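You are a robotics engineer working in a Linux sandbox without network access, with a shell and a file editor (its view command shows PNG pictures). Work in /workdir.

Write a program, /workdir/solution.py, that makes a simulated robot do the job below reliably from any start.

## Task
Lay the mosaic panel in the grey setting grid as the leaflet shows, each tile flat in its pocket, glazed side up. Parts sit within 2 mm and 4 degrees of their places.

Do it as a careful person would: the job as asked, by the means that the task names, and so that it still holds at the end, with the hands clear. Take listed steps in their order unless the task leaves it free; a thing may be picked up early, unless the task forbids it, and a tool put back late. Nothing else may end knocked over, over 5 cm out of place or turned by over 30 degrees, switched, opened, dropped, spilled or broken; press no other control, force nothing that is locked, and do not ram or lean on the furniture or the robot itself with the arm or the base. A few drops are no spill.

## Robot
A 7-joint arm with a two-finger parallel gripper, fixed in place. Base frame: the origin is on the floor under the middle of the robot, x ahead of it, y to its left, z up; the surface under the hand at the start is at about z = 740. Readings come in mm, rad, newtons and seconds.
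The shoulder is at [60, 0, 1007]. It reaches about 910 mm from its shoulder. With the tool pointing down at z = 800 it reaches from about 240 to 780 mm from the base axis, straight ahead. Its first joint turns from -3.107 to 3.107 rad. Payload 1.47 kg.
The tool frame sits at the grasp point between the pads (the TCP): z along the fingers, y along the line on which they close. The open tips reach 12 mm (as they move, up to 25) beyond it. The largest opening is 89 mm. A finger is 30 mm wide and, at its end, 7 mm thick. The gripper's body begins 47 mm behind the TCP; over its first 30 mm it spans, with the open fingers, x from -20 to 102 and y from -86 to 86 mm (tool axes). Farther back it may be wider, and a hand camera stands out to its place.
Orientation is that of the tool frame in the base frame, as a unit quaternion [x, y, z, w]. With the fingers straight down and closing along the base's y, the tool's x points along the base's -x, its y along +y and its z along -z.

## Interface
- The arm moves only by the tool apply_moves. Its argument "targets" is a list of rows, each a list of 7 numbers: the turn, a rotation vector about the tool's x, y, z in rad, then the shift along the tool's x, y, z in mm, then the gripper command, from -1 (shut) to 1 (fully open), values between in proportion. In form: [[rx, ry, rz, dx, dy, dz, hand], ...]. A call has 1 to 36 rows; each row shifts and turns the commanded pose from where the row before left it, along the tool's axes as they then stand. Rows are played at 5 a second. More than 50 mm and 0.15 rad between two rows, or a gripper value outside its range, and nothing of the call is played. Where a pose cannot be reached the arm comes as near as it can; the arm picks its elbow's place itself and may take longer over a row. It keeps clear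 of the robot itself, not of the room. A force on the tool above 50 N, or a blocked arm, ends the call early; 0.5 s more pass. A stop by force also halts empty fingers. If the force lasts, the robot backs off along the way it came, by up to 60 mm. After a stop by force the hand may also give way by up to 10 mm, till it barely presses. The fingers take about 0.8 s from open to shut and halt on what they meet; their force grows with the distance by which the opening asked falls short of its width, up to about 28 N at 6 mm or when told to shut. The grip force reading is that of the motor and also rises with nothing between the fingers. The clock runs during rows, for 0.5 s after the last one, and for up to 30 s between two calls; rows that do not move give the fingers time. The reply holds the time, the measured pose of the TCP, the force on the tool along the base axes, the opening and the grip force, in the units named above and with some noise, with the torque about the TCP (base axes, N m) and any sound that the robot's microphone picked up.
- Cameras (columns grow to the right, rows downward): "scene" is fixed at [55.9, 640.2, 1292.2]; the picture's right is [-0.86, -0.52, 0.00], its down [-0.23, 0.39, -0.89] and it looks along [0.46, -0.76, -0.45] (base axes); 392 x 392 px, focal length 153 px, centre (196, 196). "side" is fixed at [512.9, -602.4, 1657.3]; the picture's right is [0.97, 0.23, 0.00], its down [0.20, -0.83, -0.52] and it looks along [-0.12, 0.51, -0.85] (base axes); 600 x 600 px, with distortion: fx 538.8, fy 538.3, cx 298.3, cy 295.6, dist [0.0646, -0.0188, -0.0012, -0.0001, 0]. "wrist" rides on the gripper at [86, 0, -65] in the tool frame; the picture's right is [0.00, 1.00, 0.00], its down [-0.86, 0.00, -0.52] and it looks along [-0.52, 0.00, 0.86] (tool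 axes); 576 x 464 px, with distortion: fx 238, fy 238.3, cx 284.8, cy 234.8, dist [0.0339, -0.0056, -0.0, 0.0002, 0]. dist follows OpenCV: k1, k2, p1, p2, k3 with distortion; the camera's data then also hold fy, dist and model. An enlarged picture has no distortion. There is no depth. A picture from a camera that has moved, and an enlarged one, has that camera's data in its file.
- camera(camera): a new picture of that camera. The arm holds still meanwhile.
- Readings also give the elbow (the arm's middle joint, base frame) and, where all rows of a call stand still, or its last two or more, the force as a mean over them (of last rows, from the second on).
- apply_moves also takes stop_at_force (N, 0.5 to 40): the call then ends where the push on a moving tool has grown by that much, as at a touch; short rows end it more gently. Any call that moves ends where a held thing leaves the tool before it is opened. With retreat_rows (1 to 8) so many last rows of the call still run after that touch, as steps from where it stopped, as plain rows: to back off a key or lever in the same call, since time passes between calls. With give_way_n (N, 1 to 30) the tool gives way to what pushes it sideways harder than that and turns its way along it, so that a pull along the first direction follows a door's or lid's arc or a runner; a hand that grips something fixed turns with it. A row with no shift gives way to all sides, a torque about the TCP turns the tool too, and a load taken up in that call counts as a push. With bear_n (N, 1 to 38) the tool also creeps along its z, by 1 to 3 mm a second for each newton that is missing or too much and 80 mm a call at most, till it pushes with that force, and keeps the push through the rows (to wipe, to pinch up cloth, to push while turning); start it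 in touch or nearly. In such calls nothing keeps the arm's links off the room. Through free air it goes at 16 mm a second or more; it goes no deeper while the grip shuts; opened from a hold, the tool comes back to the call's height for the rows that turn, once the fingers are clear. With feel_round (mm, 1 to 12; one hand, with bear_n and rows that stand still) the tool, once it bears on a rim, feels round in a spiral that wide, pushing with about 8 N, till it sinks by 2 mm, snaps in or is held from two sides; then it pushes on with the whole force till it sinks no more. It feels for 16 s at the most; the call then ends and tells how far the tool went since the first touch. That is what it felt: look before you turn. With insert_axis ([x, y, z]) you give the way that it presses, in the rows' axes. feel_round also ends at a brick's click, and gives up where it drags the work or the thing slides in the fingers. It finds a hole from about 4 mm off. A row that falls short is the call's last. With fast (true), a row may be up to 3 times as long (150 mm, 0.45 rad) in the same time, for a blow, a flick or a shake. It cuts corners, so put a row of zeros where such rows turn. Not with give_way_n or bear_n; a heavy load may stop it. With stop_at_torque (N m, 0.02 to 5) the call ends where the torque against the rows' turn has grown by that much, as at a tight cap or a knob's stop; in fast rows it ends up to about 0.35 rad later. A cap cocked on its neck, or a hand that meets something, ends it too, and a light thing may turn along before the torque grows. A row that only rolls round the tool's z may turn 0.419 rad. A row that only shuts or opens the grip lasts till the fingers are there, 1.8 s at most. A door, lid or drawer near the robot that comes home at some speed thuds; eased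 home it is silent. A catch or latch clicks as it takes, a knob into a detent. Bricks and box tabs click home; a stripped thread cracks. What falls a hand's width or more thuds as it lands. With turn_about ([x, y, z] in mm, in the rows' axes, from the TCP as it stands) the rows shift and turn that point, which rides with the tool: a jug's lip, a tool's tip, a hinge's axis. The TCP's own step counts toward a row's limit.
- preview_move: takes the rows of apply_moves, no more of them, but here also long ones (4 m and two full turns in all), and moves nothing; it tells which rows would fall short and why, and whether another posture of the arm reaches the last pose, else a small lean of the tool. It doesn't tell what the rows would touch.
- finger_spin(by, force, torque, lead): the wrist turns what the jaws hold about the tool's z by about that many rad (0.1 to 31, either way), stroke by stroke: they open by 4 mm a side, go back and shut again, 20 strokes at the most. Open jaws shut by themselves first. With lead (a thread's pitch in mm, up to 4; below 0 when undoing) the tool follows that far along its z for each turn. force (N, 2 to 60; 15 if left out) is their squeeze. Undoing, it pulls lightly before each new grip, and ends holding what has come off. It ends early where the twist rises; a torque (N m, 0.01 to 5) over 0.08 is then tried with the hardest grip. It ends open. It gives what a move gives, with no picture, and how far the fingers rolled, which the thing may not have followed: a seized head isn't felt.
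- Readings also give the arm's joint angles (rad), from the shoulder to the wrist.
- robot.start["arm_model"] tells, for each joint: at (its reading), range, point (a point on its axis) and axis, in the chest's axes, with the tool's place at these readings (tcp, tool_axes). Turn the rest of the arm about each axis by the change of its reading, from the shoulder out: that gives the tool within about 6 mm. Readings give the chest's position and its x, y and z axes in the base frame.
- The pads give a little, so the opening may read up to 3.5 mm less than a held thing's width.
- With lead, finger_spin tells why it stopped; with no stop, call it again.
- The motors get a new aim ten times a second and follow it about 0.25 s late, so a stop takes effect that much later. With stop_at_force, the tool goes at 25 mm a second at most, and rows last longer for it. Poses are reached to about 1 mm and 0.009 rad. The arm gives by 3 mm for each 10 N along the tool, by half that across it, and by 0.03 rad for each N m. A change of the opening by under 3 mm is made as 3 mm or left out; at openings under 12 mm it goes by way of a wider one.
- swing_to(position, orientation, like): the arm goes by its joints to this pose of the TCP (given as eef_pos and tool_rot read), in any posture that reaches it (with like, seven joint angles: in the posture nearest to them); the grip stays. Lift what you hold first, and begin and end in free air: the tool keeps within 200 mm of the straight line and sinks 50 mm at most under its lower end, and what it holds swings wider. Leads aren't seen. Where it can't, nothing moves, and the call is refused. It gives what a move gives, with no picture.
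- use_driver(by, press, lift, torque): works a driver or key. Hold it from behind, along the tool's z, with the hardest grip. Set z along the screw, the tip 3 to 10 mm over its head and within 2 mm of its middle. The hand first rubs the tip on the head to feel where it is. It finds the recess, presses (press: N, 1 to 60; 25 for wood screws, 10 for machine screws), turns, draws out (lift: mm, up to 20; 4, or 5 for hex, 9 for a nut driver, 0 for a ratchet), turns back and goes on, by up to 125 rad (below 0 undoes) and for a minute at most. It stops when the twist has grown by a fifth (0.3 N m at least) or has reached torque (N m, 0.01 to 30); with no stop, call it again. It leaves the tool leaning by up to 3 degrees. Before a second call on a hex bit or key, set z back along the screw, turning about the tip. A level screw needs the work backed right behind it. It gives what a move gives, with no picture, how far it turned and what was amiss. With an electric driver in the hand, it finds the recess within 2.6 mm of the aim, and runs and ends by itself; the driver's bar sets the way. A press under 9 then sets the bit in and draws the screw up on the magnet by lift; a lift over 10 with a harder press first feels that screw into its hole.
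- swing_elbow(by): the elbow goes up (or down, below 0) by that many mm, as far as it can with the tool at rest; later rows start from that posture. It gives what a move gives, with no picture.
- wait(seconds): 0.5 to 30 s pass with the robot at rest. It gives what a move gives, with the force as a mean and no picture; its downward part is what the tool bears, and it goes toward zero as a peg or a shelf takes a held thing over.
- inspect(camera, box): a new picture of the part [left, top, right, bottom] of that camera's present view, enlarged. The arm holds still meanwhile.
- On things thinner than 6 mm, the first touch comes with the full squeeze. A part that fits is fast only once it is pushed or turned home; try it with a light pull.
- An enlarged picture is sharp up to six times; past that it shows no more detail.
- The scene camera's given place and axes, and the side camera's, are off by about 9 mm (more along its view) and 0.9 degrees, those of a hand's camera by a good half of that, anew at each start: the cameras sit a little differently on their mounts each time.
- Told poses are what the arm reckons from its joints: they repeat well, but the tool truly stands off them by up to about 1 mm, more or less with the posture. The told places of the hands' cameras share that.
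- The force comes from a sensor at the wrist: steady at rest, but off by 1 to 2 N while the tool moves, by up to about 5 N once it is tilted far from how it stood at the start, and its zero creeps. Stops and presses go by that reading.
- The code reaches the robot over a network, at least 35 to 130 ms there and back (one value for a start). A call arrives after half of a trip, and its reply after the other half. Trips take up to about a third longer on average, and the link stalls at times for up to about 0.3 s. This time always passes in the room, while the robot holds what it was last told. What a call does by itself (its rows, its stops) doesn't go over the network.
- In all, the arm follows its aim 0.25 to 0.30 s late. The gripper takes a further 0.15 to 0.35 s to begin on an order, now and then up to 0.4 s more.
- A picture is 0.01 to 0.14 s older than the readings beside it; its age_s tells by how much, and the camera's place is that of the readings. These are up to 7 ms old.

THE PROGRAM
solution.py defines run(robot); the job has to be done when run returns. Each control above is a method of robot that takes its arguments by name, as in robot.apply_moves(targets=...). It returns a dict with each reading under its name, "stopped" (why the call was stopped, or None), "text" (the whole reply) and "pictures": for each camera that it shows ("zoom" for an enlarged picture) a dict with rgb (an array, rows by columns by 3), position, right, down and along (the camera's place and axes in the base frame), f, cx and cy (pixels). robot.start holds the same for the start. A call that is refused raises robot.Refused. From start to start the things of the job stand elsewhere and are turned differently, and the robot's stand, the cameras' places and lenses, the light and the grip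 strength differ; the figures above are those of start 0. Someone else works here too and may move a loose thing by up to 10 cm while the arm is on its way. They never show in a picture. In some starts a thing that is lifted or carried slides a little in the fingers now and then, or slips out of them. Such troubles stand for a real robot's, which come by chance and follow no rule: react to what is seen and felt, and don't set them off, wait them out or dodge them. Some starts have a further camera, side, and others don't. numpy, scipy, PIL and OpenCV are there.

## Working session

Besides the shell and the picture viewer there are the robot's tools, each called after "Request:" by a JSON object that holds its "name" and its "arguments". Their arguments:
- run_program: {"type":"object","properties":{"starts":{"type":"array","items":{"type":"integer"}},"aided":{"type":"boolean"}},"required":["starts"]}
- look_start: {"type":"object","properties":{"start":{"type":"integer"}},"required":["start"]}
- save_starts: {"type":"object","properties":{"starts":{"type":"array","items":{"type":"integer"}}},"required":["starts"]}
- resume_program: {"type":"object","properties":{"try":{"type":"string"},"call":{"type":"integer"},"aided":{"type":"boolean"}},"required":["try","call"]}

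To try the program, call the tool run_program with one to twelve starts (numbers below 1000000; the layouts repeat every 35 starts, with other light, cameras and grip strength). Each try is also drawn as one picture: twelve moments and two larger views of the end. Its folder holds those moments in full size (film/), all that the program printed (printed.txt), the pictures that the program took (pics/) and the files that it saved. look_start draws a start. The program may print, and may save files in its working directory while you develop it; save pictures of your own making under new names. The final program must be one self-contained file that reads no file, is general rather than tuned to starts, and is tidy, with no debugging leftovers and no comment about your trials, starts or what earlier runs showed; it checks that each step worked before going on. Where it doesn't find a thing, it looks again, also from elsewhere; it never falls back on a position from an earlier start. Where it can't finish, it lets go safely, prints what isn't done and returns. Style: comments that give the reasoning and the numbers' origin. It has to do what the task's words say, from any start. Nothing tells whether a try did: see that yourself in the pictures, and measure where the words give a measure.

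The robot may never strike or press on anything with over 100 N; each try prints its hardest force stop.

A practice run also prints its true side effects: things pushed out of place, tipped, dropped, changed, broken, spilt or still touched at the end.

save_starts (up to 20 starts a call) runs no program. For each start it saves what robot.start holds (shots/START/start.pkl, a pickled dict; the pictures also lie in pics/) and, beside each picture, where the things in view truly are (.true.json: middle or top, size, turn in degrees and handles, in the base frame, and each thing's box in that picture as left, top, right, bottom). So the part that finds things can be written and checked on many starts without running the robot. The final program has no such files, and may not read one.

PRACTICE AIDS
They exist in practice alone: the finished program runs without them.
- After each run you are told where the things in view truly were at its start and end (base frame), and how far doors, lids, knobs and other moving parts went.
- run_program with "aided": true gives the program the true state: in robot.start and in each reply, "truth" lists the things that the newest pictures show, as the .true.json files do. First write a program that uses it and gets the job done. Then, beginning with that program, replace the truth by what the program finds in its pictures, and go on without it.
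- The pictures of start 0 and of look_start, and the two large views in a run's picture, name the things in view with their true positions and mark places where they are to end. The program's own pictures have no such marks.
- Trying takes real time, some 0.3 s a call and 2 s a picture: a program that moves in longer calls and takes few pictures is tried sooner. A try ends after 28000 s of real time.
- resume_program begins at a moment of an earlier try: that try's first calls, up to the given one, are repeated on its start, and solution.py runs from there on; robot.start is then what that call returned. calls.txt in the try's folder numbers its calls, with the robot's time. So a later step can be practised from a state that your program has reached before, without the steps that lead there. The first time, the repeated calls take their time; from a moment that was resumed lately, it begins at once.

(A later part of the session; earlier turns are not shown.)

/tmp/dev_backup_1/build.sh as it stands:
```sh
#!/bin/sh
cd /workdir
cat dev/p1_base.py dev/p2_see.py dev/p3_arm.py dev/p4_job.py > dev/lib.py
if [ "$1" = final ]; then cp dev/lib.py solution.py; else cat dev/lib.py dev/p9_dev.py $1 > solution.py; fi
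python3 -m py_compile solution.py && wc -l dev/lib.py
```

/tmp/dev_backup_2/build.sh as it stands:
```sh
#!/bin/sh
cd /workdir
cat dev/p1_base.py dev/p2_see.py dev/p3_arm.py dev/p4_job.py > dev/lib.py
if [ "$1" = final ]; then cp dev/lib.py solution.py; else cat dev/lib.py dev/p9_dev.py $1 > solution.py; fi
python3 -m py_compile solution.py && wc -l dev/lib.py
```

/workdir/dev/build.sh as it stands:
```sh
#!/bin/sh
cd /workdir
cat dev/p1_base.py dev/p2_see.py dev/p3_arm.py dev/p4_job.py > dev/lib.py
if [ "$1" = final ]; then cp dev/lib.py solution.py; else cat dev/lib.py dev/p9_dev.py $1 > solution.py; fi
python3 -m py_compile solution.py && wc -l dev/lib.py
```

```bash
cd /workdir; sed -n 330,660p dev/p4_job.py; cat dev/brief.sh
```

```text
                level = Pose.of(target.p, rot_z(target.yaw + quarter * math.pi / 2) @ held.R.T)
                pose = level._replace(p=target.p - level.axes @ held.p)
                # The tips stay 0.8 over the laid tiles, the tile 1 over the pocket's floor.
                tips = pose.fingertip(held.size[1])[2]
                poses.append(pose.at(pose.p[2] + max(target.top + 0.8 - tips, 1.0)))
        poses = [pose for pose in poses if abs(pose.roll) < MAX_ROLL]
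        return min(poses, key=lambda pose: abs(pose.roll - self.arm.pose.roll)
                   + 10 * (self.room([pose, pose.at(LOOK_Z)], held.size[1] + 5) < 10))

    def check_hold(self, view, held):
        """The held tile in the tool's frame: as it was, unless the view shows that it has slid."""
        arm = self.arm
        guess = held.placed(arm.p + arm.R @ held.p, arm.R @ held.R)
        tile, share = fit_tile([view], guess, {}, (0.5, 0.3, 0.2, 0.003, 0.003, 0.003))
        if share < 0.85:
            # The pads fix all but a slide along and down them and a tilt between them.
            free, free_share = fit_tile([view], guess, {0: (10, 0.5), 2: (6, 0.5), 4: (0.2, 0.02)},
                                        (4, 0.3, 2.0, 0.003, 0.03, 0.003))
            if free_share > share + 0.08:
                tile = free
        return held.placed((tile.p - arm.p) @ arm.R, arm.R.T @ tile.R)

    def place(self, pocket, held):
        """Carries the tile to its pocket and lets it go there; False if it didn't get there."""
        arm, width = self.arm, held.size[1]
        pose = self.release_pose(held, pocket.tile(self.grid))
        if not (self.travel(pose.at(CARRY_Z), stride=30.0) and self.holds(width)):
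            return False
        arm.go(pose, stride=5.0, stop_at_force=BUMP_FORCE)
        for attempt in range(4):
            if not self.holds(width):
                return False
            view = arm.look(HELD_BOX)
            held = self.check_hold(view, held)
            tile = held.placed(arm.p + arm.R @ held.p, arm.R @ held.R)
            pose = self.release_pose(held, pocket.tile(refit_grid(view, self.grid, [tile, *self.laid.values()])))
            near = arm.arrived and np.linalg.norm(pose.p - arm.p) < 2.5
            if not near:
                clear = max(arm.p[2], pose.p[2]) + 4
                arm.go(arm.pose.at(clear), pose.at(clear), pose.at(clear))
                arm.go(pose, stride=2.0, stop_at_force=BUMP_FORCE)
            if arm.settle(pose, held.corners()) and near:
                break
        if not self.holds(width):
            return False
        # Barely open, the pads guide the tile down to the ribs; opened wide they would let it veer.
        arm.open_to(width + 1.2)
        arm.open_to(width + 5)
        self.rise(pose.p[2] + 12)
        return True

    def fingers_on(self, point, yaw, symmetry=math.pi):
        """The pose that has the shut fingers on a point, lengthwise to a bearing, with the least turn."""
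        yaw = self.arm.pose.yaw + wrap(yaw - self.arm.pose.yaw, symmetry)
        if abs(wrap(yaw - azimuth(point))) > MAX_ROLL:
            yaw += math.pi
        return Pose.touching(point, yaw, 0.0)

    def fingers_on_top(self, tile):
        return self.fingers_on(tile.p + UP * THICK / 2, tile.yaw, tile.symmetry)

    def nudge(self, target, axis, reach):
        """Sweeps the fingertips in from two opposite sides, up to where the tile's edges belong.

        They pass 1.2 over the laid tiles, so they meet only an edge that stands 4.5 proud on
        a rib, and lose it as it drops in.  Long sides are swept at both ends to take out a turn.
        """
        arm, outward, sideways = self.arm, target.R[:, axis], target.R[:, 1 - axis]
        station = target.half[1 - axis] - 8
        for side, offset in itertools.product((-1, 1), (-station, station) if station > 10 else (0,)):
            point = target.p + side * (target.half[axis] + FINGER_HALF_WIDTH) * outward + offset * sideways
            end = self.fingers_on(at_height(point, target.top + 1.2), target.yaw + axis * math.pi / 2)
            start = end._replace(p=end.p + side * reach * outward)
            above = start.at(start.p[2] + THICK + 3)
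            if arm.go(above):
                arm.go(start, start, end, stride=3.0, stop_at_force=BUMP_FORCE)
            arm.go(above)

    def feel_tile(self, target):
        """How far a tile stands proud of its place, or None if there is none to feel."""
        proud = self.arm.touch(self.fingers_on_top(target))
        self.rise(CARRY_Z)
        # A touch repeats to 0.3, and with an edge on a rib a tile is over 2 proud under the
        # fingers.  A reading that fits neither may be the arm's error, which isn't constant.
        error = self.feel_height_error() if proud is not None and abs(proud) > 0.6 and proud < 2.0 else None
        if error is None:
            return proud
        self.arm.correct_height(error)
        return proud - error

    def seat(self, pocket, reach=8.0):
        """Feels if the tile lies flat, else nudges it in from within reach; False if there is none to feel."""
        target = pocket.tile(self.grid)
        for axis in (1, 0, 1, 0, None):
            proud = self.feel_tile(target)
            if proud is None or proud < 1.0 or axis is None:
                break
            self.nudge(target, axis, reach)
        if proud is not None and -4.0 < proud < 1.0:      # a bare rib would be 7.5 lower
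            self.laid[pocket] = target
        self.rise()
        return proud is not None

    # -------------------------------------------------------------- after a slip

    def put_aside(self, held):
        """Sets the held tile down on the nearest bare spot, with room to turn it over if it needs that."""
        arm, width = self.arm, held.size[1]
        self.rise(CARRY_Z + held.height)
        spots = plan_points(at_height(self.grid.p, TABLE_Z + held.height / 2), self.grid.yaw,
                            np.arange(-450, 451, 15), np.arange(-240, 241, 15)).reshape(-1, 3)
        spots = [spot for spot in sorted(spots, key=lambda p: gap(p, arm.p))
                 if NEAREST_REACH + 30 < gap(spot, SHOULDER) < UPRIGHT_REACH - 30 and self.on_table([spot])
                 and all(box.distance(spot) > 20 for box in (self.grid, *self.loose))]
        for room, spot, roll in itertools.product((22, 13, 6), spots, (0.0, 1.65, 0.35, -0.35, 1.3, 2.0)):
            pose = Pose(spot, azimuth(spot) + math.copysign(1, arm.pose.roll) * roll)
            tile, pose = held.placed(spot, rot_z(pose.yaw)), pose._replace(p=spot - pose.axes @ held.p)
            if (tile.clear_of((self.grid, *self.loose), room) and self.room([pose], width + 8) > 20
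                    and (held.glaze_up or room == 6 or self.plan_turn(tile, spare=3.0))
                    and (self.travel(pose.at(arm.p[2]), stride=30.0) or not self.holds(width))):
                break
        if self.holds(width):
            low = TABLE_Z + held.height / 2 + held.p[2]
            arm.go(arm.pose.at(low - 2), stride=4.0, stop_at_force=TOUCH_FORCE + 1)
            arm.open_to(width + 8)
        self.rise(LOOK_Z + held.height - THICK)

    def plan_turn(self, tile, spare=0.0):
        """How to roll a face-down or upright tile over where it is on the table, if there is room."""
        flat = tile.height == THICK
        for quarter in range(4):
            along, across = tile.size[::-1] if quarter % 2 else tile.size
            yaw, tall = tile.yaw + quarter * math.pi / 2, max(along, tile.height)
            ahead, axes = heading(yaw), rot_z(yaw)
            foot = at_height(tile.p - (along - THICK) / 2 * ahead, TABLE_Z)     # where it stands upright
            push = Pose.touching(foot - (THICK / 2 + FINGER_HALF_WIDTH + 5) * ahead + UP * (tall - 8), yaw, 0.0)
            bed = Box(foot + tall / 2 * ahead, axes, ((tall + THICK) / 2, across / 2, 0))
            if not (along == (max(tile.size) if flat else THICK) and self.on_table([foot, foot + tall * ahead])
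                    and abs(push.roll) < MAX_ROLL and bed.clear_of((self.grid, *self.loose), 2 + spare)):
                continue
            if not flat:
                if self.grid.distance(push.p) > 20 + spare and self.room([push], 0.0) > 20 + spare:
                    return Turn(None, None, push)
                continue
            # Taken 10 from its end at this lean, the hand clears the table by 20 before and after a
            # quarter turn, so its lane has to be off the plate.  The lane runs sideways to the arm:
            # along it, the wrist would have to pass through its straight pose.
            take = Pose.touching(foot + 4 * ahead + 2 * UP, yaw, 0.87)
            turned = rot(np.cross(UP, ahead) * math.pi / 2) @ (take.p - at_height(tile.p, TABLE_Z + THICK / 2))
            stand = Pose(foot + UP * tall / 2 + turned, yaw, take.lean - math.pi / 2)
            jaws = Box(foot, axes, (FINGER_HALF_WIDTH, across / 2 + 4 + FINGER_THICK, 0))
            if (abs(abs(push.roll) - 1.65) < 0.5 - spare / 50 and jaws.clear_of(self.loose, 1 + spare)
                    and Box(foot + 15 * ahead, axes, (145, 35, 0)).clear_of([self.grid], spare)
                    and self.room([take, stand, push], across + 8) > 15 + spare and self.arm.can_go(take, stand, push)):
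                return Turn(Grasp(take, along, across, across + 8), stand, push)
        return None

    def turn_over(self, tile, turn):
        """Stands a face-down tile on its end, and tips an upright one over."""
        arm, (grasp, stand, push) = self.arm, turn
        above = push.at(push.p[2] + 30)
        if tile.height == THICK:
            # Lifted by 45 more than it will stand, its far end swings 15 clear of the table.
            if not (self.approach(grasp.pose.at(LOOK_Z), grasp.opening) and self.grip(tile, grasp, stand.p[2] + 45)):
                return
            upright = arm.go(stand.at(stand.p[2] + 15))
            rest = stand if upright else grasp.pose
            arm.go(rest.at(arm.p[2]), rest.at(rest.p[2] - 2), stride=3.0, stop_at_force=TOUCH_FORCE + 1)
            arm.open_to(grasp.opening)
            if not (self.rise(above.p[2]) and upright):
                return
        if self.approach(above, 0.0) and arm.go(push, stride=5.0, stop_at_force=BUMP_FORCE):
            # It is past its balance after 11; rising with its back keeps it from sliding instead.
            arm.go(push._replace(p=push.p + 24 * heading(push.yaw) + 9 * UP), stride=3.0, stop_at_force=BUMP_FORCE)

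    def drag_clear(self, tile, target):
        """Draws a tile that can't be grasped up to 40 toward its pocket, or away if it lies off the plate."""
        start = self.fingers_on_top(tile)
        way = at_height(target.p - tile.p if self.grid.distance(tile.p) < 0 else tile.p - self.grid.p, 0)
        if self.approach(start.at(LOOK_Z + tile.height - THICK), 0.0) and self.arm.touch(start) is not None:
            self.arm.drag(start._replace(p=start.p + way * min(1.0, 40 / (np.linalg.norm(way) + 0.1))))

    def recover(self, pocket, place):
        """Sees to a tile lost near a place, till it is seated or lies glaze up on the table; False if not."""
        target, decoys = pocket.tile(self.grid), []
        for attempt in range(12):
            self.rise()
            # A second picture from 90 to the side gives the height at which the tile lies.
            views = [self.observe() for aside in (0, -90)
                     if self.look_down_on(place + aside * heading(azimuth(place)), (1.5, -1.5, 0.0)[attempt % 3])]
            if pocket.kind not in self.lacking():
                return True
            known = [tile for tile in (*self.loose, *self.laid.values(), *decoys) if tile.glaze_up]
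            tile = find_stray(views, pocket.kind, place, known, self.board, self.neutral)
            if tile is None:
                if attempt == 2:
                    self.survey()
                place = next((t.p for t in self.loose if t.colour == CLAY and self.on_table([t.p])), place)
                continue
            self.loose = [t for t in self.loose if t.colour not in (None, CLAY) or t.clearance(tile) > -4]
            place, overhang, decoys = tile.p, target.distance(tile.corners()).max(), []
            grasp = next(filter(None, (self.plan_grasp(tile, self.loose, bite) for bite in (8, 5, 2))), None)
            turn = None if tile.glaze_up else self.plan_turn(tile)
            if turn:
                self.turn_over(tile, turn)
            elif tile.glaze_up and overhang < 12 and (grasp is None or attempt < 2):
                if self.approach(self.fingers_on_top(target).at(LOOK_Z), 0.0) and not self.seat(pocket, overhang + 7):
                    decoys = [target]       # in shade, the empty pocket passes for a grey tile
                if pocket in self.laid:
                    return True
            elif grasp is None:
                self.drag_clear(tile, target)
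            elif self.approach(grasp.pose.at(LOOK_Z + tile.height - THICK), grasp.opening):
                held = self.grip(tile, grasp, CARRY_Z + tile.height)
                if held:
                    self.put_aside(held)
                    place = self.arm.p
        return False

    # -------------------------------------------------------------- the whole panel

    def lay(self, pocket):
        """Fetches a tile for the pocket and lays it, with a few tries."""
        for attempt in range(7):
            # With a tile unaccounted for, another may have been taken for the wrong colour.
            if self.lacking() - self.missed:
                self.survey()
            grasps = {tile: self.plan_grasp(tile, self.others(tile), spare=tile.spare)
                      for tile in self.loose if tile.kind == pocket.kind}
            if not grasps:
                self.missed.clear()
                return
            # A tile that can be taken as it lies goes first: that makes room for the others.
            tile = min(grasps, key=lambda t: (t.setbacks + 1.5 * (grasps[t] is None), gap(t.p, self.arm.p)))
            if grasps[tile] is None:
                tile.setbacks += not self.slide(tile)
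                continue
            held = self.pick(tile, grasps[tile])
            if held is None:
                tile.setbacks += 1
                if pocket.kind in self.lacking() - self.missed:     # it was moved, or fell back askew
                    self.recover(pocket, tile.p)
            else:
                if self.place(pocket, held):
                    self.seat(pocket)
                elif self.holds(held.size[1]):
                    self.put_aside(held)
                if pocket not in self.laid and not self.recover(pocket, self.arm.p):
                    raise Trouble("a tile slipped from the fingers and couldn't be retrieved")
            if pocket in self.laid:
                return

    def check_panel(self):
        """Looks at the panel from both ends and feels any tile that doesn't show glazed in its place."""
        views = [self.arm.look(PANEL_BOX) for turn in (1.57, -1.57)
                 if self.approach(self.over_grid(63 * np.sign(turn), 0, 900, turn, lean=0.3), FULL_OPENING)]
        for pocket in [pocket for pocket in POCKETS if pocket in self.laid]:
            if any(self.shows_laid(view, pocket) for view in views):
                continue
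            # Between its neighbours a tile can't be grasped again, so a wrong face is only reported.
            colours = {read_glaze(view, self.laid[pocket], self.neutral)[0] for view in views}
            if len(colours) == 1 and colours.isdisjoint((None, pocket.colour)):
                print("Doubtful: %s looks %s." % (pocket, colours.pop()))
            if self.approach(self.fingers_on_top(self.laid[pocket]).at(LOOK_Z), 0.0):
                del self.laid[pocket]
                self.seat(pocket)

    def shows_laid(self, view, pocket):
        target = self.laid[pocket]
        tile, share = fit_tile([view], target, {0: (5, 0.5), 1: (5, 0.5), 5: (0.09, 0.03)},
                               (3, 3, 1.5, 0.05, 0.05, 0.04),
                               [tile for tile in self.laid.values() if tile is not target], sunk=True)
        # On a rib a tile stands 2.2 higher in its middle and at least 1.3 to one side.
        return (share > 0.7 and np.linalg.norm(tile.p - target.p) < 1.7 and tile.tilt < 0.04
                and read_glaze(view, target, self.neutral)[0] == pocket.colour)

    def lay_steps(self):
        """The leaflet's steps in their order; within a step, a tile that gives trouble may wait."""
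        for number, step in enumerate(STEPS):
            pockets = [pocket for pocket in POCKETS if (pocket.colour, *pocket.cells) in step]
            for pocket in pockets * 3:
                if pocket not in self.laid:
                    self.lay(pocket)
            if not all(pocket in self.laid for pocket in pockets):
                raise Trouble("step %d of the leaflet couldn't be finished" % (number + 2))

    def work(self):
        self.find_grid()
        views = self.find_leaflet()
        self.calibrate_camera()
        self.calibrate_height()
        for view in views:
            view.set_mount(self.arm.mount)
        self.board = find_board(views, self.grid, self.neutral) or self.board
        self.table += list(self.grid.corners()[:, :2]) + list(self.board.corners()[:, :2])
        self.survey(least=3)
        for attempt in range(3):
            self.lay_steps()
            self.check_panel()
            if len(self.laid) == len(POCKETS):
                return

    def withdraw(self):
        """Sets down whatever is held and takes the open hand up, clear of the work."""
        arm = self.arm
        if arm.opening == 0 and arm.width > 10:
            self.put_aside(Tile(None, (2 * PITCH, arm.width), (0, 0, tip_length(arm.width)), HAND_DOWN))
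        self.rise(900.0)
        arm.open_to(FULL_OPENING)


def run(robot):
    job = Job(robot)
    for stage in (job.work, job.withdraw):
        try:
            stage()
        except (Trouble, robot.Refused) as trouble:
            print("Stopped:", trouble)
    missing = [str(pocket) for pocket in POCKETS if pocket not in job.laid]
    print("Not laid: " + "; ".join(missing) if missing else "All %d tiles lie flat in their pockets." % len(POCKETS))
#!/bin/sh
# brief.sh run [from-pattern]: condensed log of the last pocket
f=runs/$1/log.txt
n=$(grep -n "> lay " $f | tail -1 | cut -d: -f1)
tail -n +$n $f | grep -v "\. at.* $\|picture\|refit\|fit (\|< nudge\|> nudge" | sed 's/NOT-ARRIVED STOP stopped in row//; s/the force on the tool changed.*/force/; s/elb .* q7 [-.0-9]*//' | cut -c1-${2:-170}
```

```bash
cd /workdir; for d in runs/022_*; do echo "$d slips=$(grep -c 'left the tool' $d/log.txt) nopick=$(grep -c '< pick = None' $d/log.txt) rec=$(grep -c '> recover' $d/log.txt) nudge=$(grep -c '> nudge' $d/log.txt) turn=$(grep -c '> turn_over' $d/log.txt) tf=$(grep -c 'TRAVEL-FAILED' $d/log.txt) | $(tail -2 $d/printed.txt | tr '\n' ' ' | cut -c1-120)"; done; ls runs/022_start140; ls runs/022_start140/film
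```

```text
runs/022_start140 slips=0 nopick=1 rec=0 nudge=0 turn=0 tf=0 | All 20 tiles lie flat in their pockets. 
runs/022_start141 slips=0 nopick=1 rec=0 nudge=0 turn=0 tf=0 | All 20 tiles lie flat in their pockets. 
runs/022_start142 slips=0 nopick=0 rec=0 nudge=0 turn=0 tf=0 | All 20 tiles lie flat in their pockets. 
runs/022_start143 slips=0 nopick=1 rec=0 nudge=0 turn=0 tf=0 | All 20 tiles lie flat in their pockets. 
runs/022_start144 slips=0 nopick=4 rec=0 nudge=0 turn=0 tf=0 | All 20 tiles lie flat in their pockets. 
runs/022_start145 slips=0 nopick=1 rec=0 nudge=2 turn=0 tf=0 | All 20 tiles lie flat in their pockets. 
runs/022_start146 slips=0 nopick=0 rec=0 nudge=1 turn=0 tf=0 | All 20 tiles lie flat in their pockets. 
runs/022_start147 slips=0 nopick=1 rec=0 nudge=0 turn=0 tf=0 | All 20 tiles lie flat in their pockets. 
runs/022_start148 slips=2 nopick=1 rec=2 nudge=2 turn=0 tf=2 | All 20 tiles lie flat in their pockets. 
runs/022_start149 slips=0 nopick=1 rec=0 nudge=0 turn=0 tf=0 | All 20 tiles lie flat in their pockets. 
runs/022_start150 slips=0 nopick=1 rec=0 nudge=4 turn=0 tf=1 | All 20 tiles lie flat in their pockets. 
runs/022_start151 slips=1 nopick=1 rec=0 nudge=0 turn=0 tf=0 | All 20 tiles lie flat in their pockets. 
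calls.txt
film
film.png
log.txt
ov_008_find.jpg
ov_009_find.jpg
ov_010_find.jpg
ov_011_find.jpg
ov_012_fit.jpg
ov_013_find.jpg
ov_014_fit.jpg
ov_015_find.jpg
ov_016_fit.jpg
ov_017_find.jpg
ov_018_fit.jpg
ov_019_find.jpg
ov_020_fit.jpg
ov_021_find.jpg
ov_022_fit.jpg
ov_023_find.jpg
ov_024_find.jpg
ov_025_fit.jpg
ov_026_find.jpg
ov_027_fit.jpg
ov_028_find.jpg
ov_029_fit.jpg
ov_030_find.jpg
ov_031_fit.jpg
ov_032_find.jpg
ov_033_fit.jpg
ov_034_find.jpg
ov_035_fit.jpg
ov_036_find.jpg
ov_037_fit.jpg
ov_038_find.jpg
ov_039_fit.jpg
ov_040_find.jpg
ov_041_fit.jpg
ov_042_find.jpg
ov_043_fit.jpg
ov_044_find.jpg
ov_045_fit.jpg
ov_046_find.jpg
ov_047_fit.jpg
ov_048_find.jpg
ov_049_find.jpg
ov_050_fit.jpg
ov_051_find.jpg
ov_052_fit.jpg
ov_053_fit.jpg
ov_054_fit.jpg
pics
printed.txt
solution.py
00_0s.png
01_32s.png
02_55s.png
03_89s.png
04_112s.png
05_143s.png
06_178s.png
07_226s.png
08_283s.png
09_389s.png
10_485s.png
11_589s.png
```

View /workdir/runs/022_start148/film.png

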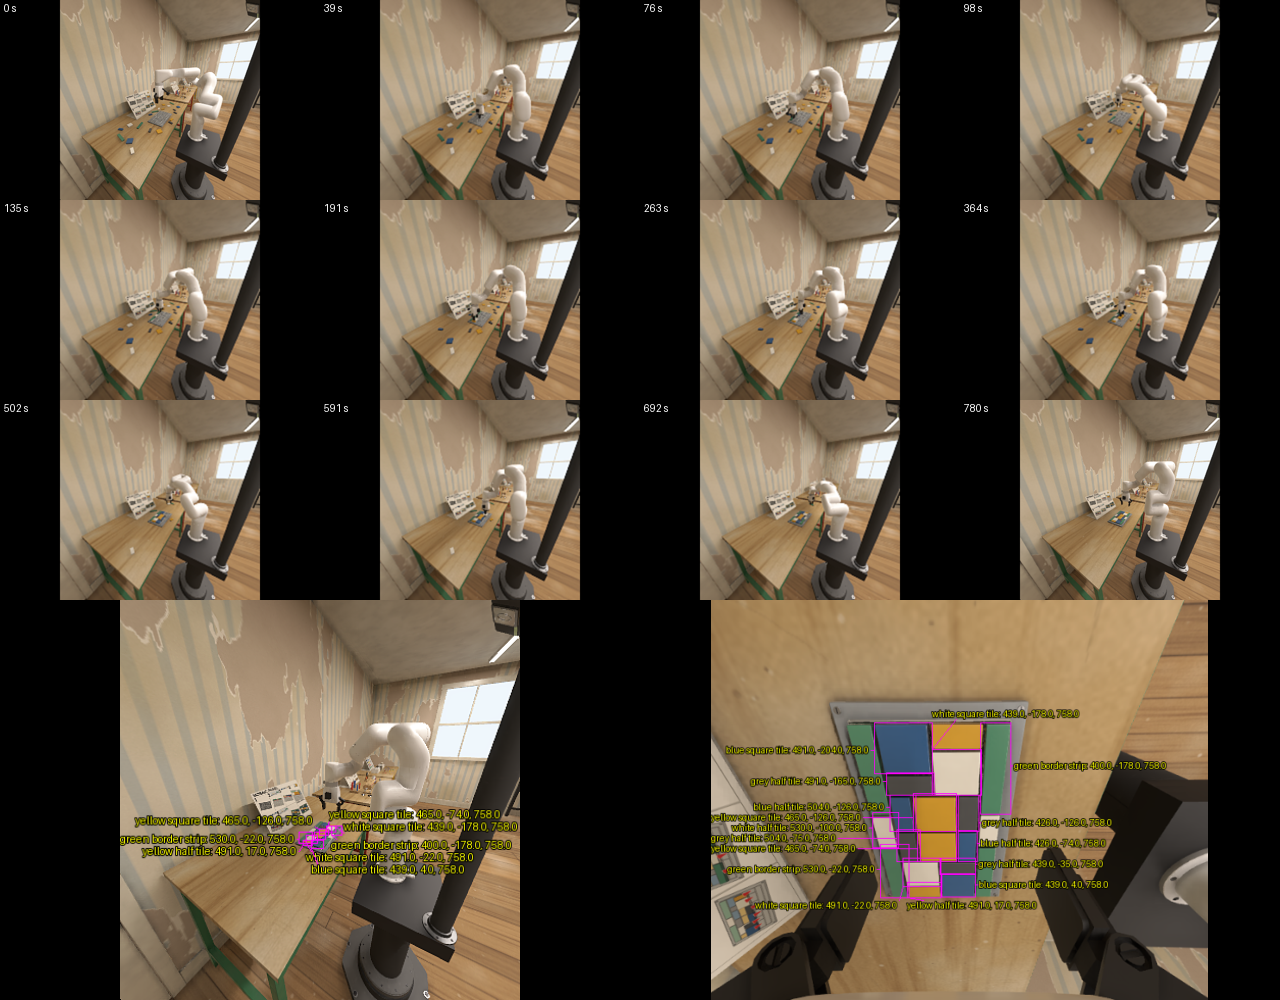

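```bash
cd /workdir; dev/build.sh final; grep -n "open(\|import os\|imwrite\|pickle\|truth" solution.py; wc -l solution.py; md5sum solution.py
```

```text
1622 dev/lib.py
1622 solution.py
98dfde0649af8289f1eac90ee79a1845  solution.py
```

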